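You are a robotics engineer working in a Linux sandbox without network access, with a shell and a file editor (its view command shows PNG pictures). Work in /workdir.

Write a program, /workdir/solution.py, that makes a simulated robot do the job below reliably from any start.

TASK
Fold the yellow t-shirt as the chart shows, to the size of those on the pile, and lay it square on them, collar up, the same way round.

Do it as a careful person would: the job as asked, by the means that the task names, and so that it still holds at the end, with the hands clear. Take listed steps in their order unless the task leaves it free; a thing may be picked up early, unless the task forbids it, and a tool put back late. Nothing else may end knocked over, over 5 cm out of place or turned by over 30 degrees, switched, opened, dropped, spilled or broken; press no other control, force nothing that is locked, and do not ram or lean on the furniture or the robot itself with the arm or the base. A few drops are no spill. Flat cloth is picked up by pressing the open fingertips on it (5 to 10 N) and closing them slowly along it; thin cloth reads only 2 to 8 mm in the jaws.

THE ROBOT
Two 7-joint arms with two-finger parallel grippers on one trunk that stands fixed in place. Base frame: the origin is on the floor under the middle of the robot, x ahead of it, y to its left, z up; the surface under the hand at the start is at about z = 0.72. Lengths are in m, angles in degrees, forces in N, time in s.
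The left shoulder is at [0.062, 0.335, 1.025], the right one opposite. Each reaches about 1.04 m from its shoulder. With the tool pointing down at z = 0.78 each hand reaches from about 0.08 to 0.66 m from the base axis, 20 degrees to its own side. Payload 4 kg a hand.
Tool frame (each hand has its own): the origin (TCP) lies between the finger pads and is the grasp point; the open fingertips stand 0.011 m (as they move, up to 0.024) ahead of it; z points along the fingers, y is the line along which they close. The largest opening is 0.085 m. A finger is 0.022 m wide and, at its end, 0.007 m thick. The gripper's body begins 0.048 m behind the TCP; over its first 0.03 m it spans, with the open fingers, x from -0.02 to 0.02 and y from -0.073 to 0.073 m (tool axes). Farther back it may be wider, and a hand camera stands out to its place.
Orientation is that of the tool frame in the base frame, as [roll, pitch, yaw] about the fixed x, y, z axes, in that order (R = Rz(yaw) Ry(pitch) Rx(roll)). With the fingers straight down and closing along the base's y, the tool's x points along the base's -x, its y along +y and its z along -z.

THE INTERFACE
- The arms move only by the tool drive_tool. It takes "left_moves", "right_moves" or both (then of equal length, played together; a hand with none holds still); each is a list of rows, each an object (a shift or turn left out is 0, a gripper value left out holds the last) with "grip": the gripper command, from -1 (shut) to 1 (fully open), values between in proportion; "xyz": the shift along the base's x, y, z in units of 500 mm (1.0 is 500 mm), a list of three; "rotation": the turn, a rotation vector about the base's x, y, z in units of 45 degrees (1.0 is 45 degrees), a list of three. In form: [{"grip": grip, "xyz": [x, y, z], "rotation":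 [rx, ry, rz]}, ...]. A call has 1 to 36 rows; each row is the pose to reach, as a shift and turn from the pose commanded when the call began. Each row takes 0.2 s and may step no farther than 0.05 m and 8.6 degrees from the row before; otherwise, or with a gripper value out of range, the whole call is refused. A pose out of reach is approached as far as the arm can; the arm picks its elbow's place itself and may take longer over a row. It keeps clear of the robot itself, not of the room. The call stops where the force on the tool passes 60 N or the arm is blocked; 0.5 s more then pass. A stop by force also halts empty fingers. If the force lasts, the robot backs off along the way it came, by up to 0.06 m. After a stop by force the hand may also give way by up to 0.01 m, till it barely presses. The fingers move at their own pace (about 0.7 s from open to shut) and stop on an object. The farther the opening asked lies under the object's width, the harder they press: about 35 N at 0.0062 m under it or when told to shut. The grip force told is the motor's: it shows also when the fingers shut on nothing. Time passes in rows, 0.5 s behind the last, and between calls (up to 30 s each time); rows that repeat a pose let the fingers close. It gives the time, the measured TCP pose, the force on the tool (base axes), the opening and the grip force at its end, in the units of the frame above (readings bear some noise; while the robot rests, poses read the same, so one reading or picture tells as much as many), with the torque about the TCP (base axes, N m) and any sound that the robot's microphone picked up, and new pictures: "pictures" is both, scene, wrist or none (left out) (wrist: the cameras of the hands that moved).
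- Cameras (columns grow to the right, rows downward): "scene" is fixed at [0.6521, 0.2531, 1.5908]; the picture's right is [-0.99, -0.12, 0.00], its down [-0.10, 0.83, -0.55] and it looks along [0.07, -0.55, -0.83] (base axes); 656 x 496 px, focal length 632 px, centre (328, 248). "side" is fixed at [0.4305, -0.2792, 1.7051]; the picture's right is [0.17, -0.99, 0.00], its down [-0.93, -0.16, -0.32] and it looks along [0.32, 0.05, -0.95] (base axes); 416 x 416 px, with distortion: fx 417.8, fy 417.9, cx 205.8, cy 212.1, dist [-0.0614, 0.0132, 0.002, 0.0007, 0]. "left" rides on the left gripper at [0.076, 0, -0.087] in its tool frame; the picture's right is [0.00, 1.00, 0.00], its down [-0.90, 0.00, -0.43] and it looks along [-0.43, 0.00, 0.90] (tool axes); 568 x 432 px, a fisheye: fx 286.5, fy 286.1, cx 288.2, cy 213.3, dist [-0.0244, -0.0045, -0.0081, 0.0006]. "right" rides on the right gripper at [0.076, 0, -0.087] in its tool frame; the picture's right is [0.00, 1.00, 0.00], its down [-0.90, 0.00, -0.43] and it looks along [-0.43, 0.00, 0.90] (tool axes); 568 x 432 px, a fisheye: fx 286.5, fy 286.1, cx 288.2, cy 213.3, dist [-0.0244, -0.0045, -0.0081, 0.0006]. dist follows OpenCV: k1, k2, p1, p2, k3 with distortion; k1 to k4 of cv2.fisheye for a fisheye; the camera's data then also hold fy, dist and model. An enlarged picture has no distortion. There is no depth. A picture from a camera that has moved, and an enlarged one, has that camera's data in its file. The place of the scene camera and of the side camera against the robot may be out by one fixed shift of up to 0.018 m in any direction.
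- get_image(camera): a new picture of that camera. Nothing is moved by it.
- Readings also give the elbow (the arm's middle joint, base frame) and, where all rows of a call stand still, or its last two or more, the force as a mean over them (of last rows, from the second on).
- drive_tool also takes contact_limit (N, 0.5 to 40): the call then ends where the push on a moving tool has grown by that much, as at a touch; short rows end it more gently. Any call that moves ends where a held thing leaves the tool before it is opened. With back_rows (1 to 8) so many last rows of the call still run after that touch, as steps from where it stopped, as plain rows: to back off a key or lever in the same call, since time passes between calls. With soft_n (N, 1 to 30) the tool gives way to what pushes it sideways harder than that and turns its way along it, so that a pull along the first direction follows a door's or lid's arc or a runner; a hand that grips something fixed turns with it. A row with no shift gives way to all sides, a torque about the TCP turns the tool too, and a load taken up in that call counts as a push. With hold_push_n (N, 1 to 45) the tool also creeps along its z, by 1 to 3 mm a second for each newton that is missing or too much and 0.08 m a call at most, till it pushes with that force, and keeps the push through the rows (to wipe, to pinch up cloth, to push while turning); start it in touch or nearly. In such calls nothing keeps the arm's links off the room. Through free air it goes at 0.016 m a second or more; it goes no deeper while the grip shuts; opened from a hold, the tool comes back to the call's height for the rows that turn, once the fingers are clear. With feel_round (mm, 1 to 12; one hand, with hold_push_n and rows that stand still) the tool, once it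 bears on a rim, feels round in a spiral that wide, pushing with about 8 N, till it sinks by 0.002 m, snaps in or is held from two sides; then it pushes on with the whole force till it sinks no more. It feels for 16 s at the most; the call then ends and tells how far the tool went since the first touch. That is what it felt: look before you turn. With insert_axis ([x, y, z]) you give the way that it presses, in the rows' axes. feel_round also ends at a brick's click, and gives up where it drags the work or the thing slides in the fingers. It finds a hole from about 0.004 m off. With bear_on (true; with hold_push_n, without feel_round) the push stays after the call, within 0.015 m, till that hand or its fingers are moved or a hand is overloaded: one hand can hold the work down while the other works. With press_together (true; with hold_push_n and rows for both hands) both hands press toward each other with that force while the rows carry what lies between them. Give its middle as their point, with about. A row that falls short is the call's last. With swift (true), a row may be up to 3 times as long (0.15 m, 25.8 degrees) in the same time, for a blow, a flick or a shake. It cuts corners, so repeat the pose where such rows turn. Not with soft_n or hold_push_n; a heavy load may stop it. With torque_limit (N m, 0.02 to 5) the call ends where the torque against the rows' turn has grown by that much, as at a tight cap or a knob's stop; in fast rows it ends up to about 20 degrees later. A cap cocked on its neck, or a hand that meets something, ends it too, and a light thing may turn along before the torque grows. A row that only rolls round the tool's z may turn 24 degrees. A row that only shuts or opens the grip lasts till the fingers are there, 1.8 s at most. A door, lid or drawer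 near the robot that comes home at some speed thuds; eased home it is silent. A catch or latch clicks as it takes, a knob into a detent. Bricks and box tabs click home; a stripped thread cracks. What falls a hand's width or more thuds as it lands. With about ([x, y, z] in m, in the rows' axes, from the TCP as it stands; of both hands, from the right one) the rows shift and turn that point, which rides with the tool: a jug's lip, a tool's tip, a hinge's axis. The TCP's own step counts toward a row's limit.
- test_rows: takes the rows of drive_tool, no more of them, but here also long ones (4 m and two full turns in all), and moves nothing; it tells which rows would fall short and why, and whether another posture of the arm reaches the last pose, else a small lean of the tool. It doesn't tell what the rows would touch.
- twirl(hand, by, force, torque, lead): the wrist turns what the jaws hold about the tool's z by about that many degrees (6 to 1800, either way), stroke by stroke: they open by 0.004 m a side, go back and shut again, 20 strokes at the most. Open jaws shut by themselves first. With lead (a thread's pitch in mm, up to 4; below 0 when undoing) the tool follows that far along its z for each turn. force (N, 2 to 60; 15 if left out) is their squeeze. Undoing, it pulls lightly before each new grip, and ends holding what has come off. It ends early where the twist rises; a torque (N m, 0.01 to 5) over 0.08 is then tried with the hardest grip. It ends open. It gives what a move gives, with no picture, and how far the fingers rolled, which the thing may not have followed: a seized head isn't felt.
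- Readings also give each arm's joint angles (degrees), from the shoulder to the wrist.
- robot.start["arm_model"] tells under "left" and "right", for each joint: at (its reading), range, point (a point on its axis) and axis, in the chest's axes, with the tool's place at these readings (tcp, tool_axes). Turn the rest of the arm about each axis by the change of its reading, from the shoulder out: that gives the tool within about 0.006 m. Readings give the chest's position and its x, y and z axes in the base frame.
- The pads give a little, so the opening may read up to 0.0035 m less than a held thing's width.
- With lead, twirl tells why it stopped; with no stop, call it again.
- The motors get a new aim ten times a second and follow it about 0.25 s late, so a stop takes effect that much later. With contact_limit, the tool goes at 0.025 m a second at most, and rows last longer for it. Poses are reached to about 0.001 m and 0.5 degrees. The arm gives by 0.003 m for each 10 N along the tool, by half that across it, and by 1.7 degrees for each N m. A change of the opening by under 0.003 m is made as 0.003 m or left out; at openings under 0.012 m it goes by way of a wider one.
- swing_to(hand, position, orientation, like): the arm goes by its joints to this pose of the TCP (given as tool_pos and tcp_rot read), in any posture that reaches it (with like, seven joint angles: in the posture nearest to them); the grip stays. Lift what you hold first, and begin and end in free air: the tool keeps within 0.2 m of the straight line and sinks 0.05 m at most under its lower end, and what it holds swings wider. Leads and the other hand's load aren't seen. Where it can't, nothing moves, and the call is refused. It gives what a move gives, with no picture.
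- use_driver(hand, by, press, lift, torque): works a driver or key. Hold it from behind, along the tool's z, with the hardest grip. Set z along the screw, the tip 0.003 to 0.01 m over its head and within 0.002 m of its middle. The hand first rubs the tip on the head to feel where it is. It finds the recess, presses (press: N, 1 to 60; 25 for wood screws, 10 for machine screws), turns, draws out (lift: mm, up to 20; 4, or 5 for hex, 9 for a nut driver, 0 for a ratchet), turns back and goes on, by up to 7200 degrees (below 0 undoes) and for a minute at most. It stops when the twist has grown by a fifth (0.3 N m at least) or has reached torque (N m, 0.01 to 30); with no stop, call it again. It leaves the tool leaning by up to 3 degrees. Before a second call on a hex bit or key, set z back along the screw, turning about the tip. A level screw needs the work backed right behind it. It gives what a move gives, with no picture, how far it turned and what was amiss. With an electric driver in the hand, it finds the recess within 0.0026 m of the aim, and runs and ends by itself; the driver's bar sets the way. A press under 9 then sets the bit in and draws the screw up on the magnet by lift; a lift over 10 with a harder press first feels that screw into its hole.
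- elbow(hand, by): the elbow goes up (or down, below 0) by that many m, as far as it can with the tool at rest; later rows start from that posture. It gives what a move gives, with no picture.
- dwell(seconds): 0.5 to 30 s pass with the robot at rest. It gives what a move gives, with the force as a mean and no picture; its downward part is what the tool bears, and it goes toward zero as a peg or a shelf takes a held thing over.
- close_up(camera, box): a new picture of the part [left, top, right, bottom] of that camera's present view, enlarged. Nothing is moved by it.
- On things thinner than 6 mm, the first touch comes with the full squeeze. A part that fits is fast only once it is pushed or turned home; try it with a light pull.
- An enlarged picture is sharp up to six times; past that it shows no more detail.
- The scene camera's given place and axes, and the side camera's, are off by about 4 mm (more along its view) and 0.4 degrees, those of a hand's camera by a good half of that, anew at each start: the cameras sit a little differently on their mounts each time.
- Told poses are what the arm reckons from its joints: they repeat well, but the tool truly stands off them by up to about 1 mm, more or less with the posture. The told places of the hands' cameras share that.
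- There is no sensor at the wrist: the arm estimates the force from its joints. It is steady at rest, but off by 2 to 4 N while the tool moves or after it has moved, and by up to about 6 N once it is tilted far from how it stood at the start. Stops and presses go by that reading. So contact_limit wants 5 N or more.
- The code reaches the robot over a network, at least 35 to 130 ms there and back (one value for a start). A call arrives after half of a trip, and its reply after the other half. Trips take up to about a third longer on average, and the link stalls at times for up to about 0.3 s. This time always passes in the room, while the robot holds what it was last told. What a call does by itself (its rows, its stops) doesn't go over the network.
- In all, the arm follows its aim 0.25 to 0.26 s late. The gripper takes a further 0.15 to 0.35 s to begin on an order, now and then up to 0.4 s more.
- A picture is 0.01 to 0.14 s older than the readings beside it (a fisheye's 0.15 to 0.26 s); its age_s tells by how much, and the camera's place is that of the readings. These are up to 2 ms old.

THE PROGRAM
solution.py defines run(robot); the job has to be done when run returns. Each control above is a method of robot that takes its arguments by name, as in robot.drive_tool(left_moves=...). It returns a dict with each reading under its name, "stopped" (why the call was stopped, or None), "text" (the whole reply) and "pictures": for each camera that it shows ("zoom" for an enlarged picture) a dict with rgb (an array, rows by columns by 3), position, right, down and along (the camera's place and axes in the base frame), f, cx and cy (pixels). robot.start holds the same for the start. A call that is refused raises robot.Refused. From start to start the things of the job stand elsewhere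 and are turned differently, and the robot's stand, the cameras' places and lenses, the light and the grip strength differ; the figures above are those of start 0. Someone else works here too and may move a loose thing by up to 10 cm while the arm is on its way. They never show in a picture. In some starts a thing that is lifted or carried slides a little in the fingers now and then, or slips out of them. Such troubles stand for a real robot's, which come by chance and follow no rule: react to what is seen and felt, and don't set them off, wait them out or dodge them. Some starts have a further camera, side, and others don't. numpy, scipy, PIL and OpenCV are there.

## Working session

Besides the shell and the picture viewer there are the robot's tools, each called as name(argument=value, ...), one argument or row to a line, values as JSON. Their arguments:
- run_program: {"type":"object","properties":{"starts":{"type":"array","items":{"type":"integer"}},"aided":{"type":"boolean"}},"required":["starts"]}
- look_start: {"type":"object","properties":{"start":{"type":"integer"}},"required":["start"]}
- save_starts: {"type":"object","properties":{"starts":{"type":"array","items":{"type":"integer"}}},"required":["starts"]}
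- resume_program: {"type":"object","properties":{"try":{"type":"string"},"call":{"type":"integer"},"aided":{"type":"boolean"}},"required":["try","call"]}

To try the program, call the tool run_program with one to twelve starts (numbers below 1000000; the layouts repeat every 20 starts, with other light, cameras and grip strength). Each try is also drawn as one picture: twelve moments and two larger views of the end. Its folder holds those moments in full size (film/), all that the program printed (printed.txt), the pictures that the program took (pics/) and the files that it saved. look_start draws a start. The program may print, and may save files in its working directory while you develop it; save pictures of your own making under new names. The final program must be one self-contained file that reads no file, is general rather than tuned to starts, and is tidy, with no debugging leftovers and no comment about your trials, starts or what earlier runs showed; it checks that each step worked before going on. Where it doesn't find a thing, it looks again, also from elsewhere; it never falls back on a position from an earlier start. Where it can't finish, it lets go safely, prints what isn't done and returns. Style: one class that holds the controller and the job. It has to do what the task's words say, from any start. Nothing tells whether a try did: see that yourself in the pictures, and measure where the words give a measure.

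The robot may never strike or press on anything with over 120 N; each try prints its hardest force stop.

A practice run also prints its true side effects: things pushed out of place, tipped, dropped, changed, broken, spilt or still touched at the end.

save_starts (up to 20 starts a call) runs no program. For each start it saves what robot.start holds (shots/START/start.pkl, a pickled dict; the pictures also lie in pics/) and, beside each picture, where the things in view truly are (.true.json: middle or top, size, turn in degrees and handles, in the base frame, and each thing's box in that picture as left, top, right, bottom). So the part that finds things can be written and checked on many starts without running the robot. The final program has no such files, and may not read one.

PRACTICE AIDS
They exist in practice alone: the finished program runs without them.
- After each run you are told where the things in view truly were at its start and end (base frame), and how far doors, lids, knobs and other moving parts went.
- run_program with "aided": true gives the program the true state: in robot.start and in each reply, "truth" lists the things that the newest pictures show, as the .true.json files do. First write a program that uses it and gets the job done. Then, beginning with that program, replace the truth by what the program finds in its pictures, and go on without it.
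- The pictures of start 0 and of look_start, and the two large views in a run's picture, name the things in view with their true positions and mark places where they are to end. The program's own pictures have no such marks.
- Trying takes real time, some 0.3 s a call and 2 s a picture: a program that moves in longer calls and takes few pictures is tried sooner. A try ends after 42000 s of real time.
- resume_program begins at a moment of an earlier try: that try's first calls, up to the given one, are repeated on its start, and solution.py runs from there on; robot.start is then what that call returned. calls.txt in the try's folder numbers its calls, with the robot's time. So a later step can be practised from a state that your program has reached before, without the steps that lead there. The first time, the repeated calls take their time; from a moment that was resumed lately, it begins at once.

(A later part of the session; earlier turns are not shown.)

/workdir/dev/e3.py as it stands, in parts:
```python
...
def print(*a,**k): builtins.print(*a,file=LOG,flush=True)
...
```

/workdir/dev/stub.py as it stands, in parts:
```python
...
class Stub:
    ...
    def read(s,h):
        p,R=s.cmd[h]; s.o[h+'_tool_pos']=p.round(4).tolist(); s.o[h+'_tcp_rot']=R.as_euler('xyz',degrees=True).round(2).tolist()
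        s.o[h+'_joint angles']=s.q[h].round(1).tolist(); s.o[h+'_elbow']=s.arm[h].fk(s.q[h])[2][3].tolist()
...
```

```bash
cd /workdir; cat dev/devlog.py dev/e10.py dev/mk.sh; ls dev; ls runs | tail -30; nproc; free -g
```

```text
# ---------------- dev ----------------
import builtins,time,os,re,pickle,inspect,traceback
LOG=open('log.txt','w'); T0=time.time(); CAP=[80*60]; NOTES=[]
class TimeUp(Exception): pass
def log(*a): builtins.print(*a,file=LOG,flush=True)
def start_no(): return int(re.search(r'start(\d+)',os.getcwd()).group(1))
def r3(a): return '('+','.join(('%.3f'%x).replace('0.','.',1) if abs(x)<1 else '%.3f'%x for x in np.ravel(a))+')'
def r0(a): return '('+','.join('%.0f'%x for x in np.ravel(a))+')'
def wrapm(name):
    def deco(f):
        old=getattr(ShirtFolder,name); static=isinstance(inspect.getattr_static(ShirtFolder,name),staticmethod)
        setattr(ShirtFolder,name,staticmethod(lambda *a,**k:f(old,*a,**k)) if static else (lambda *a,**k:f(old,*a,**k))); return f
    return deco
def caller(skip=()):
    f=inspect.currentframe().f_back
    while f.f_code.co_name in('<lambda>','<genexpr>','<dictcomp>','move','go','drive','go_pairs','_','carry_over',*skip): f=f.f_back
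    return f.f_code.co_name
def dump(d): pickle.dump((d.lane,d.pile,NOTES),open('notes.pkl','wb'))
@wrapm('drive')
def _(old,self,rows,**o):
    if time.time()-T0>CAP[0]: raise TimeUp()
    t0=time.time(); ok=old(self,rows,**o); r=self.reply; who=caller()
    if who not in('look_from','approach','survey') or not ok: self.did=who if who in('smooth_hem','let_go') else getattr(self,'did','')
    log(' %s %dr %.0fs t=%.0f'%(who,len(next(iter(rows.values()))),time.time()-t0,r['clock']),*['%s%s F%s w%.1f J%s'%(h[0].upper(),r3(self.measured(h,rows[h][-1].width).tip),r0(r[h+'_ft_force']),r[h+'_grip_width']*1000,r0(r[h+'_joint angles'])) for h in rows])
    if not ok and not(o and 'changed by as much' in (r['stopped'] or '')): log('  !!',[r3(p[-1].tip) for p in rows.values()],r['stopped'],'|',' '.join(l for l in r['text'].split('\n') if not l.startswith(('left_','right_','chest','clock','truth')))[:300])
    return ok
@wrapm('swing')
def _(old,self,hand,pose):
    t0=time.time(); ok=old(self,hand,pose); r=self.reply
    log(' swing %.0fs t=%.0f'%(time.time()-t0,r['clock']),hand,ok,r0(r[hand+'_joint angles']),'' if ok else r['text'][-300:]); return ok
def picture(self,hand):
    o=self.robot.get_image(camera=hand); self.truth=o.get('truth',[]); self.cam=hand; return {**o['pictures'][hand],'fingers_shut':self.aim[hand].width<0.01}
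ShirtFolder.picture=picture
def note(d,tag,box=(149,0,429,280),frame=None):
    T=[t for t in getattr(d,'truth',[]) if 'lies_open' in t]; F=d.lane if frame is None else frame
    if T:
        T=T[0]; log('TRUTH',tag,'open',T['lies_open'],'top',T['top_z'],'own',[r3(local(d.lane,p[:2])) for p in T['own_corners']],'neck',r3(local(d.lane,T['neck'][:2])) if 'neck' in T else None)
        if frame is not None: log('STACK',tag,'centre',r3(local(d.pile,T['centre'][:2])),'corners',[r3(local(d.pile,p[:2])) for p in T['corners']],'neck',r3(local(d.pile,T['neck'][:2])),{k:v for k,v in T.items() if k not in('name','centre','corners','own_corners','neck','box')},[(r3(local(d.pile,t['centre'][:2])),round(wrap(t['yaw']+90-d.pile[2]))) for t in d.truth if t['name'].startswith('folded')])
    else: log('TRUTH',tag,'open 0 top 0 own',['(0,0)']*4,'neck (0,0)')
    d.robot.close_up(camera=d.cam,box=list(box)); NOTES.append(dict(tag=tag,spots=[],frame=F if frame is None else np.append(place(frame,-0.2),frame[2]))); dump(d)
@wrapm('survey')
def _(old,d):
    old(d); log('PILE',r3(d.pile),'EDGE',r3(d.edge),'LANE',r3(d.lane),r3(d.margins),'SHIRT',r3(d.shirt_at)); d.did='heap'
@wrapm('see_shirt')
def _(old,d,*a,**k):
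    s=old(d,*a,**k); who=caller(); note(d,d.did if who in('spread','work') else {'fold_side':'side','fold':'hem','see_packet':'yaw'}.get(who,who)); return s
@wrapm('collar_end')
def _(old,d,frame,top):
    c=old(d,frame,top); log('COLLAR',r3(local(frame,c)-(top,0))); return c
@wrapm('choose_hold')
def _(old,d,shirt,last,lay,misses):
    st,g=old(d,shirt,last,lay,misses); d.did='slide' if st is None else 'H' if st is BY_HEAP else 'F' if st is BY_HEM else 'T' if st is BY_TOP else 'N'; log('HOLD',d.did,'lay',lay,'misses',misses,'match %.2f area %.3f'%(match_shirt(shirt)[1],shirt.area)); return st,g
@wrapm('hold_up')
def _(old,d,st):
    a=np.linalg.norm(d.aim['left'].tip-d.aim['right'].tip)/2; h=old(d,st); log('HALF %.3f -> %.3f'%(a,h)); return h
@wrapm('lies_ready')
def _(old,d,shirt,lee):
    f=old(d,shirt,lee); fr,e=fit_shirt(shirt,d.lane[2])
    if e<0.015: log('FIT',f is not None,r3(local(d.lane,fr[:2])),'%.0f'%(fr[2]-d.lane[2]),'err %.4f hem %.3f'%(e,d.hem_of(local(fr,shirt.points))))
    return f
@wrapm('pinch')
def _(old,self,grips,*a,**k):
    if NOTES: NOTES[-1]['spots']+=[g[1].tip[:2] for g in grips.values()]; dump(self)
    log('GRIPS',*['%s f%.0f s%s'%(h[0],g[0].facing,r0(g[0].slant)) for h,g in grips.items()]); return old(self,grips,*a,**k)
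@wrapm('loose_ends')
def _(old,P,side):
    e=old(P,side); log('EDGES',side,[r0([1000*outermost(P,s,k) for s in np.arange(0.02,0.43,0.04)]) for k in(1,-1)],r3(e),'hem %.3f'%ShirtFolder.hem_of(P)); return e
@wrapm('check_strip')
def _(old,b,shirt):
    log('STRIP',r3(b.frame),r3(b[1:3]),'over',r0(1000*overhang(b)))
    try: old(b,shirt)
    except Setback:
        if STRICT[0] or b.width>0.23: raise
@wrapm('check_packet')
def _(old,p):
    log('PACKET',r3(p.frame),r3(p[1:3]),'over',r0(1000*overhang(p)))
    try: old(p)
    except Setback:
        if STRICT[0] or p.length>0.26 or p.width>0.23: raise
@wrapm('plan_transfer')
def _(old,d,p,bite):
    o=old(d,p,bite); log('TRANSFER',*['%s %s h%.3f f%.0f s%s'%(h[0],r3(local(d.pile,q.tip[:2])),height_of(q)-PILE_HEIGHT,q.facing-d.pile[2],r0(local((0,0,d.pile[2]),q.slant))) for h,q in o[2][-1].items()]); return o
STRICT=[False]
@wrapm('see_stack')
def _(old,d):
    o=old(d); log('OVER',r0(1000*o[0]),o[1]); note(d,'end',(174,40,404,270),d.pile); return o
@wrapm('find_pile_again')
def _(old,d):
    old(d); log('PILE2',r3(d.pile))
_init=Setback.__init__
def _i(self,*a):
    _init(self,*a)
    if not isinstance(self,OutOfReach): log('SETBACK',*a)
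Setback.__init__=_i
@wrapm('let_go')
def _(old,d):
    import sys; e=sys.exc_info()[1]
    if isinstance(e,OutOfReach): log('SETBACK reach',e,[f.name for f in traceback.extract_tb(e.__traceback__) if f.name[0] not in '<_'])
    old(d)
_run=run
def run(robot):
    try: setup(robot); _run(robot); log('END %.0f min'%((time.time()-T0)/60))
    except TimeUp: log('TIMEUP')
    except Exception: log(traceback.format_exc()); print('EXC')

_rn=ShirtFolder.rows_needed
def rows_needed(a,b):
    if b.step>0.05: return max(1,math.ceil(np.linalg.norm(b.tip-a.tip)/b.step-1e-6))
    return _rn(a,b)
ShirtFolder.rows_needed=staticmethod(rows_needed)
SWIFT=[False]
@wrapm('go')
def _(old,d,paths,**o):
    if all(len(p)>3 and p[1].step==0.0495 for p in paths.values()):
        if SWIFT[0]:
            paths={h:[p[0],p[1]._replace(step=0.076),*p[2:]] for h,p in paths.items()}
        log('SWING',[max(d.rows_needed(([d.aim[h]]+p)[i],p[i]) for h,p in paths.items()) for i in range(5)],r3(local(d.lane,paths['left'][1].tip[:2])))
        if SWIFT[0]:
            old(d,{h:p[:5] for h,p in paths.items()},swift=True); paths={h:p[5:] for h,p in paths.items()}
    return old(d,paths,**o)
@wrapm('fold_side')
def _(old,d,frame,shirt,side,lie):
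    global RELEASE_LEAN
    RELEASE_LEAN=25 if side<0 and start_no() in(57,40,49) else 0
    return old(d,frame,shirt,side,lie)
def carry_over(d,paths,releases):
    d.go(paths); d.check_holds(paths)
    for c in (*paths,'scene'): d.robot.get_image(camera=c)
    d.go(releases)
ShirtFolder.carry_over=carry_over
def views(d):
    hand=d.nearest_hand(d.pile); h=bearing(hand,d.pile)
    for t in(0.09,-0.09):
        d.look_from(hand,place((*d.pile[:2],h),-0.06,t),0.40,h,0)
    d.robot.get_image(camera='scene')
@wrapm('stack')
def _(old,d,p):
    ok=old(d,p); views(d)
    if start_no() in(46,51,56):
        d.slide(d.pile,np.append(place(d.pile,-0.015,0.015),d.pile[2]),0.075); d.see_stack()
    return ok
def setup(robot):
    global BY_HEM,RELEASE_LEAN
    n=start_no()
    if n in(49,33,46): SWIFT[0]=True; BY_HEM=BY_HEM._replace(swing=0.21)
    if n==40: ShirtFolder.shares=staticmethod(lambda e:(e[:1],e[-1:]))
    if n==33: ShirtFolder.shares=staticmethod(lambda e:(e[-1:],e[:1]))
#!/bin/bash
cd /workdir; cat src/[0-8]*.py dev/devlog.py "$@" > solution.py
base.py
cam.py
dataset.py
devlog.py
dry.py
e1.py
e10.py
e2.py
e3.py
e4.py
e5.py
e6.py
e7.py
e8.py
e9.py
ed.py
kin.py
lib.py
maps.py
mk.sh
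mont.py
multi.py
policy.py
seq.py
seq2.py
short.py
stub.py
t_survey.py
011_start12
011_start14
011_start18
011_start19
011_start7
012_start7
013_start0
013_start1
013_start10
013_start19
013_start20
013_start27
013_start30
013_start7
014_start23
014_start26
014_start28
014_start29
014_start31
014_start35
014_start36
014_start37
015_start33
015_start40
015_start43
015_start46
015_start49
015_start51
015_start56
015_start57
2
               total        used        free      shared  buff/cache   available
Mem:               3           0           3           0           0           3
Swap:              0           0           0
```

```bash
cd /workdir; cat dev/seq2.py dev/multi.py dev/lib.py dev/dry.py; ls runs/015_start33 runs/015_start33/pics; grep -v '^ ' runs/015_start33/log.txt | cut -c1-330
```

```text
import sys; sys.path.insert(0,'/workdir/dev')
from lib import *
from seq import laneview
def sheet(D,first=0,last=99,cols=4,res=0.0014,out='/tmp/a.png',s0=-0.12,s1=0.5,half=0.29):
    L,pile,notes=pickle.load(open(D+'/notes.pkl','rb'))[:3]
    Z=sorted(glob.glob(D+'/pics/*zoom.png')); ims=[]
    for i,f in enumerate(Z):
        if i<first or i>last or i>=len(notes): continue
        n=notes[i]; fr=n.get('frame',L)
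        if n['tag'] in('end',) and 'frame' not in n: fr=np.append(place(pile,-0.2),pile[2])
        im,px=laneview(load(f),fr,res,s0,s1,half); im=np.clip(im*(150/np.percentile(im[...,0],80)),0,255).astype('u1')
        for q in n['spots']: cv2.circle(im,px(q),4,(0,0,255),1)
        cv2.putText(im,f"{D[-9:]} {i} {n['tag']}",(3,14),0,0.5,(0,0,0),1); ims.append(im)
    while len(ims)%cols: ims.append(ims[0]*0)
    im=np.vstack([np.hstack(ims[i:i+cols]) for i in range(0,len(ims),cols)])
    if out: cv2.imwrite(out,im)
    return im
if __name__=='__main__':
    a=sys.argv; sheet('/workdir/runs/'+a[1],*map(int,a[2:5]))
import sys; sys.path.insert(0,'/workdir/dev')
from seq2 import *
def multi(run,starts,first=1,cols=8,res=0.0022,out='/tmp/a.png',**k):
    rows=[]
    for n in starts:
        im=sheet(f'/workdir/runs/{run}_start{n}',first,99,cols,res,None,**k); rows.append(im)
    cv2.imwrite(out,np.vstack(rows))
if __name__=='__main__': multi(sys.argv[1],sys.argv[2].split(','),*map(int,sys.argv[3:5]))
import glob,json,pickle,sys,time,re,os
for f in sorted(glob.glob('/workdir/src/[0-8]*.py')): pass
exec(''.join(open(f).read() for f in sorted(glob.glob('/workdir/src/[0-8]*.py'))))
sys.path.insert(0,'/workdir/dev')
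from mont import mont
np.set_printoptions(suppress=True,linewidth=200,precision=3)
def load(f):
    j=json.load(open(f.replace('.png','.json'))); j['rgb']=cv2.imread(f)[:,:,::-1].copy()
    for k in('position','right','down','along'): j[k]=np.array(j[k])
    return j
def rgbview(p,centre,half,res,height=0.002):
    o=np.asarray(centre,float)-half; st=np.arange(round(2*half/res)+1)*res
    x,y=np.meshgrid(o[0]+st,o[1]+st,indexing='ij'); c,r,seen=project(p,np.dstack([x,y,np.full_like(x,TABLE_Z+height)]))
    return cv2.remap(p['rgb'][:,:,::-1].copy(),c.astype('f4'),r.astype('f4'),cv2.INTER_CUBIC)
def poly(im,view,pts,col,closed=True,th=1):
    cv2.polylines(im,[np.round(16*(np.asarray(pts)-view.origin)/view.res).astype(np.int32)[:,::-1].copy()],closed,col,th,cv2.LINE_AA,4)
def upright(im): return im[::-1,::-1].copy()
def bare():
    d=ShirtFolder.__new__(ShirtFolder); return d
import sys,glob; sys.path.insert(0,'/workdir/dev')
from stub import *
import dataset as ds
def recorded(run):
    I=[i for i in pickle.load(open('/tmp/items.pkl','rb')) if run+'/' in i['file']]; out={}
    for it in I:
        sh=ds.sight(it)[2]; out[it['tag']]=(ds.local(it['lane'],sh.points),None if sh.ink is None else ds.local(it['lane'],sh.ink))
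    return out
REC=recorded(os.environ.get('REC','013_start19'))
def survey_pics(n):
    D=[d for r in('016','015','014','013','011','010','009','008') for k in (n%20,n%20+20,n%20+40) for d in glob.glob(f'/workdir/runs/{r}_start{k}')][0]
    P=sorted(f for f in glob.glob(D+'/pics/*.png') if '000_' not in f and 'zoom' not in f and 'scene' not in f)
    return P[:2] if '008_' in D else P[:4]
def synth(n,g):
    SF=g['ShirtFolder']; place=g['place']; k=[0]; P=[loadpic(f) for f in survey_pics(n)]; mt=SF.map_table; heap=[]
    so=g['sight_of']
    def map_table(self,pics):
        g['sight_of']=lambda v,c:(heap.append(so(v,c)),heap[-1])[1]; ok=mt(self,P); g['sight_of']=so; return ok
    SF.map_table=map_table
    def mk(pts,ink,middle):
        o=np.asarray(middle)-0.45; m=np.zeros((451,451),bool); ij=np.round((pts-o)/0.002).astype(int).clip(0,450); m[ij[:,0],ij[:,1]]=1; m=g['morph'](m,cv2.MORPH_CLOSE,3)
        return so(g['View'](o,0.002,m|True,~m,m,m&False),m)._replace(ink=ink)
    def box(l,w): return np.stack(np.meshgrid(np.arange(-l/2,l/2,0.001),np.arange(-w/2,w/2,0.001)),-1).reshape(-1,2)
    def shirt_in(self,p,middle,thick):
        k[0]+=1; L=self.lane
        def rec(tag,f=lambda P:P):
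            P,ink=REC[tag]; return mk(place(L,*f(P).T),None if ink is None else place(L,*ink),middle)
        if getattr(self,'did','')=='slide' and k[0]==2: k[0]=1; self.did=''; P=heap[-1].points; return mk(P-P.mean(0)+place(L,0.15,0.025),None,middle)
        if k[0]==1: return mk(heap[-1].points,None,middle)
        if k[0]==3 and g['BY_TOP'].away: P=REC['N'][0]; return mk(place(L,0.38-P[:,0],P[:,1]),None,middle)
        if k[0]<=5: return rec('HNFF'[k[0]-2])
        fr=g['fit_shirt'](rec('F'),L[2])[0]; Q=g['local'](fr,rec('F').points)
        if k[0]==6: return mk(place(fr,*Q[Q[:,1]>-0.092].T),None,middle)
        if k[0] in(7,8): return mk(place(fr,*(Q[np.abs(Q[:,1])<0.092]-(0.17*(k[0]-7),0)).T),None,middle)
        if k[0]==9: return mk(place(fr,*(box(0.21,0.184)+(0.155,0)).T),None,middle)
        return mk(place(self.turning_place(),*box(0.21,0.184).T),None,middle)
    SF.shirt_in=shirt_in
    SF.find_pile_again=lambda self:self.see_pile(); SF.see_stack=lambda self:(self.see_pile(),(np.zeros(4),True))[1]
    g['MOST_FOLDINGS']=1
if __name__=='__main__':
  for n in map(int,sys.argv[1:]):
    os.makedirs(f'/tmp/x_start{n}',exist_ok=True); os.chdir(f'/tmp/x_start{n}'); g={}
    exec(compile(open('/workdir/solution.py').read(),'solution.py','exec'),g); synth(n,g); r=Stub(n,survey_pics(n)[:1]); g['run'](r)
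    print(n,'t %.0f emin %.2f gap %.3f at %.0f'%(r.o['clock'],r.emin,r.gap,r.gap_at),r.notes[:2],len(r.notes),[l.strip()[:150] for l in open('log.txt') if 'SETB' in l or 'Error' in l][:3],[l.split('LANE')[1][:52] for l in open('log.txt') if 'LANE' in l][:1],flush=True)
runs/015_start33:
calls.txt
film
film.png
log.txt
notes.pkl
pics
printed.txt
solution.py

runs/015_start33/pics:
000_left.json
000_left.png
000_right.json
000_right.png
000_scene.json
000_scene.png
000_side.json
000_side.png
005_left.json
005_left.png
006_right.json
006_right.png
008_left.json
008_left.png
009_right.json
009_right.png
012_right.json
012_right.png
013_zoom.json
013_zoom.png
023_right.json
023_right.png
024_zoom.json
024_zoom.png
034_right.json
034_right.png
035_zoom.json
035_zoom.png
047_right.json
047_right.png
048_zoom.json
048_zoom.png
053_right.json
053_right.png
054_scene.json
054_scene.png
059_right.json
059_right.png
060_zoom.json
060_zoom.png
065_right.json
065_right.png
066_scene.json
066_scene.png
069_right.json
069_right.png
070_zoom.json
070_zoom.png
075_right.json
075_right.png
076_scene.json
076_scene.png
079_right.json
079_right.png
080_zoom.json
080_zoom.png
085_right.json
085_right.png
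086_scene.json
086_scene.png
089_right.json
089_right.png
090_zoom.json
090_zoom.png
095_left.json
095_left.png
098_left.json
098_left.png
099_right.json
099_right.png
100_scene.json
100_scene.png
103_right.json
103_right.png
104_zoom.json
104_zoom.png
112_right.json
112_right.png
113_zoom.json
113_zoom.png
115_right.json
115_right.png
121_left.json
121_left.png
122_right.json
122_right.png
123_scene.json
123_scene.png
126_right.json
126_right.png
127_zoom.json
127_zoom.png
130_right.json
130_right.png
132_right.json
132_right.png
133_scene.json
133_scene.png
PILE (.448,-.528,-56.530) EDGE (.534,-.139,-44.867) LANE (.605,-.305,20.000) (.061,.093,.025,.023,.056) SHIRT (.701,-.236)
TRUTH heap open 0.24 top 0.793 own ['(.112,.020)', '(.142,.079)', '(.161,.117)', '(.081,-.057)'] neck (.205,.100)
HOLD H lay 0 misses 0 match 0.28 area 0.034
GRIPS l f-20 s(23,-8) r f20 s(9,3)
HALF 0.113 -> 0.121
TRUTH H open 0.58 top 0.765 own ['(.259,-.139)', '(.323,.051)', '(.148,.116)', '(.075,-.120)'] neck (.060,.116)
HOLD T lay 1 misses 0 match 0.29 area 0.086
GRIPS l f-6 s(10,-1) r f34 s(8,6)
HALF 0.133 -> 0.164
TRUTH T open 0.72 top 0.756 own ['(.171,-.195)', '(.087,.034)', '(.293,.190)', '(.441,-.160)'] neck (.382,.087)
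HOLD F lay 2 misses 0 match 0.49 area 0.108
GRIPS l f-0 s(44,-0) r f40 s(25,20)
HALF 0.123 -> 0.139
SWING [5, 3, 2, 7, 6] (.447,.139)
TRUTH F open 0.9 top 0.752 own ['(.022,-.150)', '(.008,.150)', '(.322,.183)', '(.341,-.143)'] neck (.432,.036)
FIT True (-.001,.001) 3 err 0.0076 hem 0.018
EDGES -1 ['(152,154,156,157,158,158,169,195,196,186,131)', '(153,154,156,159,160,162,162,190,192,183,91)'] (.033,.153,.372,.186) hem 0.018
GRIPS r f15 s(60,16)
TRUTH side open 0.72 top 0.76 own ['(.058,-.146)', '(.009,.150)', '(.322,.183)', '(.332,-.003)'] neck (.432,.035)
EDGES -1 ['(150,153,155,156,157,156,169,194,195,182,126)', '(103,148,126,105,85,83,80,80,80,78,74)'] (.050,.148) hem 0.019
GRIPS r f23 s(18,8)
TRUTH side open 0.7 top 0.759 own ['(.039,-.046)', '(.008,.149)', '(.322,.183)', '(.330,-.002)'] neck (.432,.035)
EDGES -1 ['(149,152,153,154,155,155,172,192,194,180,122)', '(86,91,92,91,91,86,82,80,79,77,74)'] () hem 0.017
EDGES 1 ['(142,152,154,155,156,155,159,194,195,189,138)', '(18,90,91,90,90,86,82,79,78,76,73)'] (.044,.151,.371,.193) hem 0.026
GRIPS r f23 s(31,13)
TRUTH side open 0.54 top 0.763 own ['(.039,-.046)', '(.037,.162)', '(.340,.045)', '(.332,-.014)'] neck (.432,.035)
EDGES 1 ['(38,154,142,125,106,92,88,84,83,82,80)', '(29,90,91,90,90,87,82,80,78,77,74)'] (.059,.152) hem 0.026
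GRIPS r f23 s(18,8)
TRUTH side open 0.5 top 0.76 own ['(.037,-.043)', '(.035,.050)', '(.337,.043)', '(.332,-.014)'] neck (.432,.035)
EDGES 1 ['(64,99,97,92,93,91,87,83,82,81,78)', '(59,89,91,90,91,87,84,81,79,78,75)'] () hem 0.025
STRIP (.809,-.216,22.823) (.415,.177) over (1,4,11,8)
GRIPS l f-67 s(14,-22) r f-67 s(-2,15)
COLLAR (.010,-.023)
TRUTH hem open 0.26 top 0.763 own ['(.280,-.060)', '(.277,.041)', '(.173,.015)', '(.168,-.043)'] neck (.268,.002)
PACKET (.767,-.255,19.823) (.207,.183) over (1,1,6,2)
TRUTH yaw open 0.26 top 0.761 own ['(-.022,.095)', '(-.030,-.006)', '(.073,.004)', '(.085,.063)'] neck (-.018,.030)
PACKET (.669,-.254,193.000) (.206,.183) over (1,3,8,3)
PILE2 (.450,-.515,-56.116)
TRANSFER l (.049,.073) h0.046 f-90 s(57,-17) r (.073,-.070) h0.012 f-90 s(-9,13)
GRIPS l f-77 s(13,-24) r f-77 s(4,15)
OVER (62,1,-4,107) False
TRUTH end open 0.4 top 0.8 own ['(-.143,-.221)', '(-.251,-.253)', '(-.128,-.000)', '(-.106,-.059)'] neck (-.050,.029)
STACK end centre (-.051,.075) corners ['(-.080,.234)', '(-.192,.171)', '(.088,-.096)', '(.113,.081)'] neck (-.128,.204) {'top_z': 0.8, 'lies_open': 0.4} [('(.001,.002)', 2), ('(.012,-.009)', -3)]
END 62 min
```

View /workdir/start0/pics/000_scene.png

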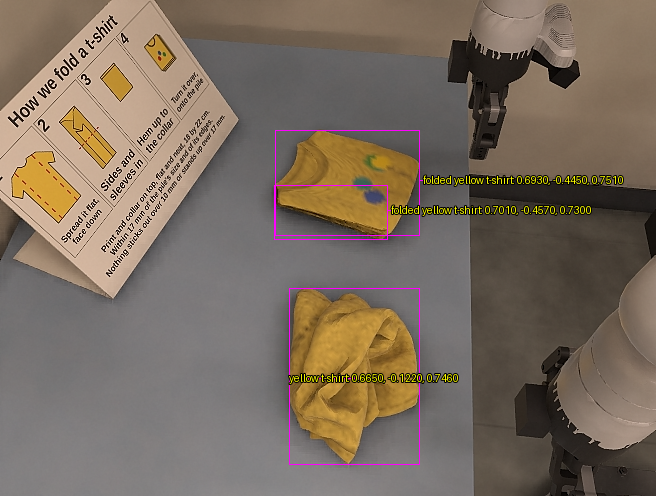

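```bash
cd /workdir; cat dev/mont.py; python3 - <<'E'
import cv2,glob,numpy as np
D='runs/015_start33/pics/'
F=['098_left','099_right','100_scene','103_right','104_zoom','113_zoom','121_left','122_right','123_scene']
ims=[cv2.resize(cv2.imread(D+f+'.png'),(600,456)) for f in F]
for im,f in zip(ims,F): cv2.putText(im,f,(3,16),0,0.6,(0,0,255),2)
cv2.imwrite('/tmp/a.png',np.vstack([np.hstack(ims[i:i+3]) for i in (0,3,6)]))
E
```

```text
import sys,glob,cv2,numpy as np,os
def mont(files,out,cols=4,w=480,labels=None):
    ims=[]
    for i,f in enumerate(files):
        im=cv2.imread(f) if isinstance(f,str) else f
        h=int(w*0.78); s=min(w/im.shape[1],h/im.shape[0]); im=cv2.resize(im,None,fx=s,fy=s,interpolation=cv2.INTER_AREA if s<1 else cv2.INTER_CUBIC)
        c=np.zeros((h,w,3),np.uint8); c[:min(h,im.shape[0]),:min(w,im.shape[1])]=im[:h,:w]
        t=labels[i] if labels else f.replace('runs/','').replace('/pics','').replace('.png','')
        cv2.putText(c,t,(3,14),0,0.45,(0,0,0),3); cv2.putText(c,t,(3,14),0,0.45,(255,255,255),1); ims.append(c)
    while len(ims)%cols: ims.append(np.zeros_like(ims[0]))
    cv2.imwrite(out,np.vstack([np.hstack(ims[i:i+cols]) for i in range(0,len(ims),cols)]))
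if __name__=='__main__':
    mont(sys.argv[4:],sys.argv[1],int(sys.argv[2]),int(sys.argv[3]))
```

View /tmp/a.png

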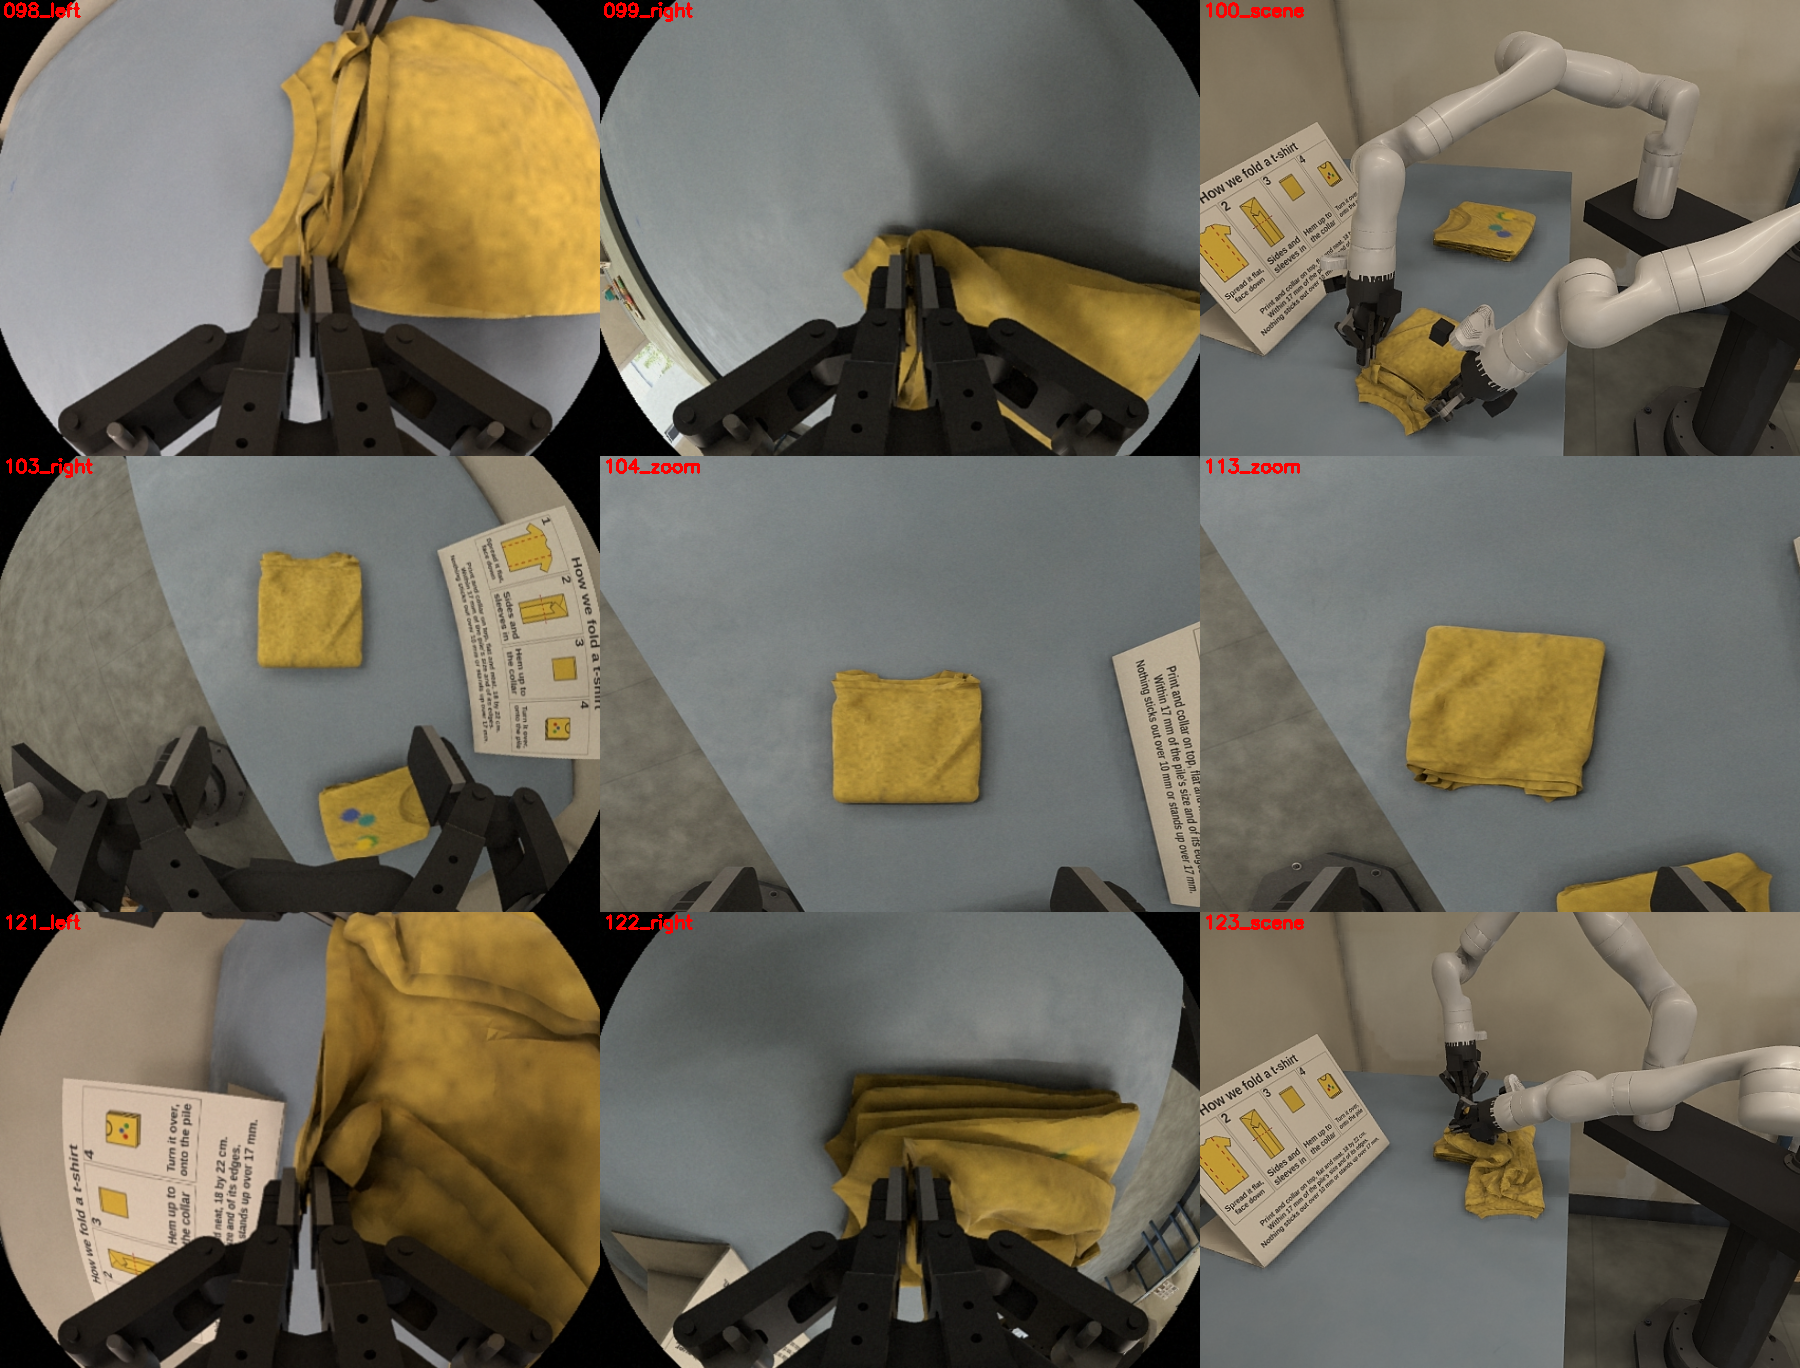

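```bash
cd /workdir; for n in 33 49 46 51 56 40; do echo == $n; awk '/^PILE2/{f=1} f' runs/015_start$n/log.txt | sed 's/ J([^)]*)//g' | cut -c1-200 | head -12; done; for n in 23 26 28 29 31 35 36 37; do echo == $n; grep -E '^(STRIP|PACKET|OVER|STACK|END|TIMEUP)' runs/014_start$n/log.txt | cut -c1-260; done
```

```text
== 33
PILE2 (.450,-.515,-56.116)
TRANSFER l (.049,.073) h0.046 f-90 s(57,-17) r (.073,-.070) h0.012 f-90 s(-9,13)
GRIPS l f-77 s(13,-24) r f-77 s(4,15)
 approach 12r 18s t=209 L(.553,-.205,.759) F(-2,0,-2) w61.5 R(.581,-.346,.751) F(1,-0,0) w61.5
 pinch 11r 105s t=212 L(.580,-.200,.727) F(-0,-2,2) w4.9 R(.609,-.340,.726) F(-0,-2,5) w4.1
 turn_over 28r 187s t=218 L(.440,-.369,.980) F(-0,-1,1) w4.1 R(.321,-.449,.981) F(2,-0,0) w3.5
 turn_over 15r 101s t=222 L(.539,-.515,.815) F(1,-2,0) w4.1 R(.433,-.615,.777) F(-1,2,0) w3.5
 turn_over 6r 39s t=224 L(.554,-.538,.882) F(1,0,-0) w49.9 R(.448,-.638,.826) F(-0,1,-0) w50.5
 look_from 17r 17s t=228 R(.372,-.477,1.059) F(0,-1,0) w85.3 L(.550,.103,1.040) F(-1,-0,-1) w85.3
OVER (62,1,-4,107) False
TRUTH end open 0.4 top 0.8 own ['(-.143,-.221)', '(-.251,-.253)', '(-.128,-.000)', '(-.106,-.059)'] neck (-.050,.029)
STACK end centre (-.051,.075) corners ['(-.080,.234)', '(-.192,.171)', '(.088,-.096)', '(.113,.081)'] neck (-.128,.204) {'top_z': 0.8, 'lies_open': 0.4} [('(.001,.002)', 2), ('(.012,-.009)', -3)]
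== 49
PILE2 (.698,.081,19.607)
TRANSFER r (.064,-.075) h0.012 f90 s(21,24) l (.081,.077) h0.012 f90 s(-6,-17)
GRIPS r f85 s(10,25) l f85 s(6,-15)
 approach 18r 22s t=219 R(.593,.302,.758) F(1,-0,0) w62.0 L(.586,.454,.752) F(0,-0,-0) w62.4
 pinch 11r 68s t=222 R(.619,.300,.727) F(1,1,5) w4.1 L(.613,.452,.725) F(-3,-0,5) w3.6
 turn_over 26r 145s t=228 L(.552,.112,.988) F(-1,0,1) w3.6 R(.603,-.031,.974) F(0,0,-1) w3.6
 turn_over 15r 86s t=231 L(.748,.181,.777) F(-1,0,1) w3.6 R(.783,.032,.781) F(-0,-1,2) w4.1
 turn_over 6r 47s t=233 L(.774,.191,.821) F(-1,-1,-0) w50.0 R(.809,.042,.834) F(1,-0,-1) w50.4
 look_from 18r 24s t=238 L(.617,.113,1.059) F(-1,1,1) w85.3 R(.598,-.299,1.040) F(1,-0,-0) w82.7
OVER (40,32,3,10) False
TRUTH end open 0.32 top 0.813 own ['(.233,-.209)', '(.286,-.301)', '(.174,-.370)', '(.151,-.351)'] neck (.192,-.412)
STACK end centre (-.029,-.028) corners ['(.089,.099)', '(-.142,.023)', '(-.111,-.105)', '(.126,-.067)'] neck (-.019,-.108) {'top_z': 0.813, 'lies_open': 0.32} [('(.003,-.001)', -1), ('(.015,-.007)', -
== 46
PILE2 (.665,-.297,20.545)
TRANSFER l (.076,.077) h0.012 f-90 s(-4,-37) r (.062,-.074) h0.012 f-90 s(6,7)
GRIPS r f-87 s(7,14) l f-87 s(9,-26)
 approach 15r 14s t=172 R(.554,-.069,.757) F(2,0,-1) w62.3 L(.536,.081,.759) F(-1,-0,-3) w62.3
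 pinch 11r 87s t=175 R(.582,-.068,.728) F(-2,-1,8) w4.4 L(.564,.081,.726) F(-3,2,3) w3.2
 turn_over 26r 250s t=182 L(.520,-.269,.985) F(-2,0,-3) w3.2 R(.573,-.411,.970) F(1,0,-0) w4.0
 turn_over 15r 145s t=186 L(.710,-.198,.780) F(-1,1,-1) w3.2 R(.750,-.345,.777) F(-1,-1,2) w4.0
 turn_over 6r 76s t=188 L(.736,-.189,.824) F(0,2,-0) w50.0 R(.775,-.336,.823) F(1,0,-1) w49.6
 look_from 11r 11s t=192 R(.578,-.303,1.058) F(-1,0,0) w85.1 L(.570,.148,1.039) F(-2,-2,-1) w85.1
OVER (65,43,-3,-1) False
TRUTH end open 0.33 top 0.81 own ['(.115,-.312)', '(.168,-.406)', '(.060,-.406)', '(-.088,-.349)'] neck (.049,-.483)
STACK end centre (-.040,-.014) corners ['(.096,.090)', '(-.172,.069)', '(-.075,-.110)', '(.103,-.077)'] neck (-.033,-.093) {'top_z': 0.81, 'lies_open': 0.33} [('(.000,.003)', -1), ('(.012,-.003)', -3)
== 51
PILE2 (.713,-.110,19.215)
TRANSFER l (.081,.077) h0.012 f-90 s(-5,-33) r (.065,-.071) h0.012 f-90 s(14,5)
GRIPS r f-92 s(8,14) l f-92 s(6,-26)
 approach 17r 16s t=173 R(.543,.087,.756) F(0,-1,2) w61.2 L(.533,.236,.753) F(0,-0,-1) w63.7
 pinch 11r 95s t=176 R(.571,.088,.729) F(-3,-0,8) w6.5 L(.563,.234,.726) F(-2,-0,2) w3.2
 turn_over 25r 207s t=182 L(.569,-.079,.990) F(0,0,-1) w2.9 R(.617,-.217,.974) F(-1,0,0) w6.1
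 turn_over 15r 160s t=186 L(.764,-.012,.779) F(0,1,-1) w2.9 R(.798,-.155,.776) F(-1,1,2) w5.0
 turn_over 6r 44s t=188 L(.790,-.002,.825) F(-0,1,-1) w50.4 R(.824,-.145,.827) F(-0,-0,1) w50.0
 look_from 13r 18s t=192 R(.632,-.137,1.059) F(-0,1,1) w85.3 L(.601,.321,1.039) F(1,-1,-1) w85.3
OVER (75,16,-3,18) False
TRUTH end open 0.35 top 0.834 own ['(.253,-.296)', '(.285,-.416)', '(.083,-.482)', '(.066,-.345)'] neck (.070,-.461)
STACK end centre (-.059,.007) corners ['(.099,.097)', '(-.113,.091)', '(-.183,-.063)', '(.102,-.081)'] neck (-.151,-.028) {'top_z': 0.834, 'lies_open': 0.35} [('(.001,.003)', 0), ('(.013,-.003)', -3)]
== 56
PILE2 (.735,.115,1.021)
TRANSFER r (.059,-.067) h0.012 f90 s(16,30) l (.077,.081) h0.012 f90 s(12,-15)
GRIPS r f90 s(7,26) l f90 s(7,-14)
 approach 18r 15s t=262 R(.560,.333,.758) F(1,2,2) w63.5 L(.538,.480,.751) F(1,1,1) w61.2
 pinch 11r 66s t=265 R(.587,.333,.729) F(2,4,4) w4.9 L(.567,.480,.725) F(1,1,4) w2.3
 turn_over 23r 140s t=271 L(.608,.194,.985) F(2,-0,-0) w2.3 R(.610,.045,.969) F(2,3,-1) w4.9
 turn_over 15r 86s t=275 L(.812,.197,.778) F(1,-1,2) w2.3 R(.796,.048,.781) F(1,2,-0) w4.9
 turn_over 6r 35s t=278 L(.839,.197,.827) F(4,-1,1) w49.9 R(.824,.048,.832) F(2,3,0) w50.5
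 look_from 15r 9s t=282 L(.653,.141,1.060) F(2,0,1) w82.9 R(.596,-.265,1.040) F(-1,1,-2) w85.3
OVER (78,-1,-7,80) False
TRUTH end open 0.41 top 0.816 own ['(.347,-.314)', '(.345,-.376)', '(.066,-.251)', '(.127,-.220)'] neck (.104,-.131)
STACK end centre (-.067,.057) corners ['(-.111,.229)', '(-.216,.128)', '(.075,-.095)', '(.107,.073)'] neck (-.153,.192) {'top_z': 0.816, 'lies_open': 0.41} [('(.003,-.001)', 0), ('(.013,-.009)', -3)]
== 40
PILE2 (.700,-.448,-14.250)
TRANSFER l (.055,.070) h0.047 f-90 s(54,-42) r (.067,-.070) h0.012 f-90 s(7,11)
GRIPS r f-90 s(7,14) l f-90 s(7,-26)
 approach 14r 15s t=195 R(.568,-.069,.757) F(-0,2,3) w62.4 L(.564,.071,.759) F(-2,3,-0) w60.7
 pinch 11r 112s t=197 R(.595,-.069,.727) F(-1,-1,8) w7.9 L(.592,.070,.729) F(-1,1,9) w4.8
 turn_over 28r 261s t=204 L(.595,-.349,.988) F(-2,1,-0) w4.3 R(.561,-.484,.975) F(-0,2,0) w7.2
 turn_over 16r 147s t=208 L(.770,-.393,.818) F(-3,2,0) w4.3 R(.748,-.532,.777) F(-1,2,3) w7.2
 turn_over 6r 57s t=210 L(.787,-.397,.894) F(-0,2,5) w49.9 R(.775,-.539,.825) F(-1,0,1) w49.9
 look_from 14r 23s t=214 R(.615,-.432,1.060) F(-1,1,3) w85.2 L(.550,.101,1.038) F(-1,1,-2) w85.2
OVER (51,15,7,10) False
TRUTH end open 0.32 top 0.806 own ['(.236,-.401)', '(.216,-.513)', '(.145,-.534)', '(.022,-.397)'] neck (.134,-.534)
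STACK end centre (-.031,-.014) corners ['(-.159,.027)', '(-.138,-.077)', '(.102,-.079)', '(.099,.097)'] neck (-.009,-.091) {'top_z': 0.806, 'lies_open': 0.32} [('(-.007,.001)', -1), ('(.003,-.008)', -
== 23
STRIP (.202,.017) 10 (.421,.190)
PACKET (.777,-.301,18.491) (.209,.204) over (3,14,9,9)
PACKET (.707,-.319,190.000) (.213,.202) over (6,11,7,8)
PACKET (.706,-.324,185.000) (.210,.204) over (6,11,8,10)
PACKET (.705,-.329,180.000) (.206,.206) over (6,12,8,8)
PACKET (.707,-.330,181.500) (.209,.207) over (6,12,7,9)
TIMEUP
== 26
STRIP (.211,.014) 5 (.424,.172)
PACKET (.692,.109,12.259) (.209,.174) over (1,3,8,3)
PACKET (.635,.056,181.000) (.211,.175) over (2,2,11,1)
OVER (-8,26,12,20) True
STACK end centre (.012,-.012) corners ['(.096,.113)', '(-.076,.076)', '(-.101,-.084)', '(.094,-.120)'] neck (.114,-.028) {'top_z': 0.797, 'lies_open': 0.3} [('(.002,.000)', -1), ('(.013,-.006)', -3)]
END 75 min
== 28
STRIP (.221,.020) 3 (.431,.163)
PACKET (.703,.132,9.776) (.215,.169) over (1,2,5,1)
PACKET (.641,.042,185.000) (.216,.167) over (4,3,3,3)
OVER (-7,24,23,-7) True
STACK end centre (.006,-.016) corners ['(-.077,.073)', '(-.100,-.078)', '(.093,-.118)', '(.107,.073)'] neck (.116,-.013) {'top_z': 0.803, 'lies_open': 0.27} [('(-.000,.000)', 0), ('(.009,-.006)', -2)]
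END 65 min
== 29
STRIP (.182,.009) 4 (.380,.177)
STRIP (.179,.010) 5 (.365,.177)
PACKET (.618,.365,-3.864) (.203,.176) over (3,3,13,7)
PACKET (.673,.425,163.000) (.204,.178) over (5,4,11,4)
OVER (-7,17,9,5) True
STACK end centre (-.001,.004) corners ['(.097,.091)', '(-.079,.085)', '(-.089,-.082)', '(.070,-.119)'] neck (.108,.042) {'top_z': 0.818, 'lies_open': 0.27} [('(.001,.003)', 0), ('(.013,-.002)', -3)]
END 75 min
== 31
STRIP (.212,.021) 3 (.421,.189)
PACKET (.674,.286,4.718) (.212,.189) over (1,2,9,4)
PACKET (.623,.206,178.000) (.213,.192) over (3,2,9,5)
OVER (-8,21,-3,23) True
STACK end centre (-.005,-.003) corners ['(.101,.098)', '(-.097,.085)', '(-.096,-.095)', '(.096,-.102)'] neck (.097,.020) {'top_z': 0.798, 'lies_open': 0.3} [('(.000,-.000)', 0), ('(.012,-.005)', -3)]
END 69 min
== 35
STRIP (.203,.016) -2 (.411,.163)
PACKET (.645,.395,-5.189) (.215,.168) over (3,2,9,5)
PACKET (.636,.415,167.500) (.218,.169) over (3,6,7,5)
OVER (-6,16,0,-5) True
STACK end centre (-.004,-.004) corners ['(-.089,.082)', '(-.099,-.072)', '(.082,-.097)', '(.110,.072)'] neck (.098,-.001) {'top_z': 0.806, 'lies_open': 0.25} [('(-.000,.003)', 1), ('(.009,-.005)', -2)]
END 67 min
== 36
STRIP (.203,.026) 10 (.419,.174)
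TIMEUP
== 37
TIMEUP
```

```bash
cd /workdir; sed -n '/turning it over/,$p' old/src14b/50_fold.py; python3 - <<'E'
import cv2,glob,numpy as np
ims=[]
for n in (23,26,28,29,31,35,36,37):
    D=f'runs/014_start{n}/'
    if 'STACK' not in open(D+'log.txt').read(): continue
    Z=sorted(glob.glob(D+'pics/*zoom.png'))
    F=sorted(glob.glob(D+'film/*'))
    col=[cv2.resize(cv2.imread(f),(380,380)) for f in Z[-2:]]
    cv2.putText(col[0],str(n),(3,16),0,0.6,(0,0,255),2)
    ims.append(np.vstack(col))
print(F)
cv2.imwrite('/tmp/a.png',np.hstack(ims))
E
```

```text
    # ---- turning it over onto the pile ----

    def turning_place(self):
        """The frame for the packet, collar toward the robot, at which both hands best reach its far corners."""
        middles = place(self.lane, *(grid.ravel() for grid in np.meshgrid(np.arange(0.08, 0.25, 0.01), np.arange(-0.15, 0.16, 0.01))))
        cramped = np.maximum(0.17 - self.from_pile(middles), 0) + np.maximum(0.15 - local(self.edge, middles)[:, 0], 0)
        best = (np.inf,)
        for heading in range(-30, 31, 5):
            wrists = [distance(hand, middles + place((0, 0, heading), 0.11, side * 0.24)) for hand, side in SIDE.items()]
            grippers = [self.from_pile(middles + place((0, 0, heading), 0.08, side * 0.16)) for side in (1, -1)]
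            cost = np.max(wrists, 0) + 0.02 * (heading / 30) ** 2 + 10 * (cramped + np.maximum(0.05 - np.min(grippers, 0), 0))
            if cost.min() < best[0]:
                best = (cost.min(), np.append(middles[np.argmin(cost)], heading + 180))
        return best[1]

    def turn_round(self, packet):
        """Bring the packet's collar round toward the robot."""
        goal = self.turning_place()
        for _ in range(3):
            self.slide(packet.frame, goal, 0.028)
            packet = self.see_packet(goal)
            if abs(wrap(packet.frame[2] - goal[2])) < 16 and np.linalg.norm(packet.frame[:2] - goal[:2]) < 0.03:
                break
        return packet

    def see_packet(self, frame):
        shirt = self.see_shirt(frame[:2], 0.012, 0.45)
        packet = fit_box(shirt.points, frame[2])
        self.check_packet(packet, shirt)
        return packet

    def carry_to_pile(self, packet, ahead, floor, bite, offset):
        """Lift the packet by its fold, and draw it down onto the pile so that it lands face up, collar first."""
        grips = dict(self.aim)
        held = local(ahead, (grips["left"].tip[:2] + grips["right"].tip[:2]) / 2)[0]
        half = np.linalg.norm(grips["left"].tip[:2] - grips["right"].tip[:2]) / 2
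        target = np.append(place(self.pile, *offset), self.pile[2])
        hang, near = packet.length + 0.015 - bite, bite - packet.length / 2
        top = PILE_HEIGHT + hang + 0.03

        def both(where, s, height, tilt, step=0.03):
            inward = {hand: np.clip(-SIDE[hand] * local((0, 0, ahead[2]), grips[hand].slant)[1], 14, 30) for hand in HANDS}
            return reach_together({hand: (place(where, s, side * half), height, grips[hand].facing + where[2] - ahead[2],
                                          place((0, 0, where[2]), tilt, -side * inward[hand])) for hand, side in SIDE.items()}, 100, step)

        def descent(far):
            return [both(target, far, top, 20), both(target, far - 0.008, PILE_HEIGHT + hang - 0.02, 20),
                    both(target, (far + near) / 2, PILE_HEIGHT + hang * 0.54, 30), both(target, near + 0.03, PILE_HEIGHT + 0.05, 35),
                    both(target, near, PILE_HEIGHT + 0.008, 35, 0.015)]

        way = first_possible(descent, np.arange(packet.length / 2 + 0.025, 0, -0.01))
        self.go_pairs(both(ahead, 0.88 * held, floor + 0.04, 0, 0.02), both(ahead, 0, floor + hang * 0.75, 5), both(ahead, -0.3 * held, top, 10),
                      both((ahead + target) / 2, 0.03, top, 15), way[0])
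        self.check_holds()
        self.go_pairs(*way[1:])
        self.go({hand: self.letting_go(hand, way[-1][hand], -along(target[2])) for hand in HANDS})

    def turn_over(self, packet):
        """Take the packet, which lies with its fold away from the robot, onto the pile."""
        for bite in (0.03, 0.036, 0.042):
            ahead = np.append(packet.frame[:2], wrap(packet.frame[2] + 180))
            spots = {hand: place(ahead, packet.length / 2 - bite, side * (packet.width / 2 - 0.026)) for hand, side in SIDE.items()}
            try:
                self.take_end(ahead, spots, ahead[2], 0.01, 0.055)
            except Miss:
                packet = self.see_packet(packet.frame)
                continue
            return self.carry_to_pile(packet, ahead, 0.0, bite, (0, 0))
        raise Setback("the folded shirt could not be picked up")

    def see_stack(self):
        """How far the shirt stands out over the pile (see overhang), and whether its print is on top."""
        view = top_view(self.see_pile(), self.pile[:2], 0.3, 0.002, PILE_HEIGHT + 0.01)
        stack = sight_of(view, view.cloth | view.ink)
        return overhang(stack.points, Box(self.pile, *PILE_SIZE)), stack.ink is not None

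    def stack(self, packet):
        packet = self.turn_round(packet)
        self.find_pile_again()
        self.turn_over(packet)
        standing_out, face_up = self.see_stack()
        return face_up and standing_out.max() < 0.022
['runs/014_start35/film/00_0s.png', 'runs/014_start35/film/01_15s.png', 'runs/014_start35/film/02_33s.png', 'runs/014_start35/film/03_46s.png', 'runs/014_start35/film/04_60s.png', 'runs/014_start35/film/05_76s.png', 'runs/014_start35/film/06_99s.png', 'runs/014_start35/film/07_114s.png', 'runs/014_start35/film/08_131s.png', 'runs/014_start35/film/09_148s.png', 'runs/014_start35/film/10_179s.png', 'runs/014_start35/film/11_198s.png']
```

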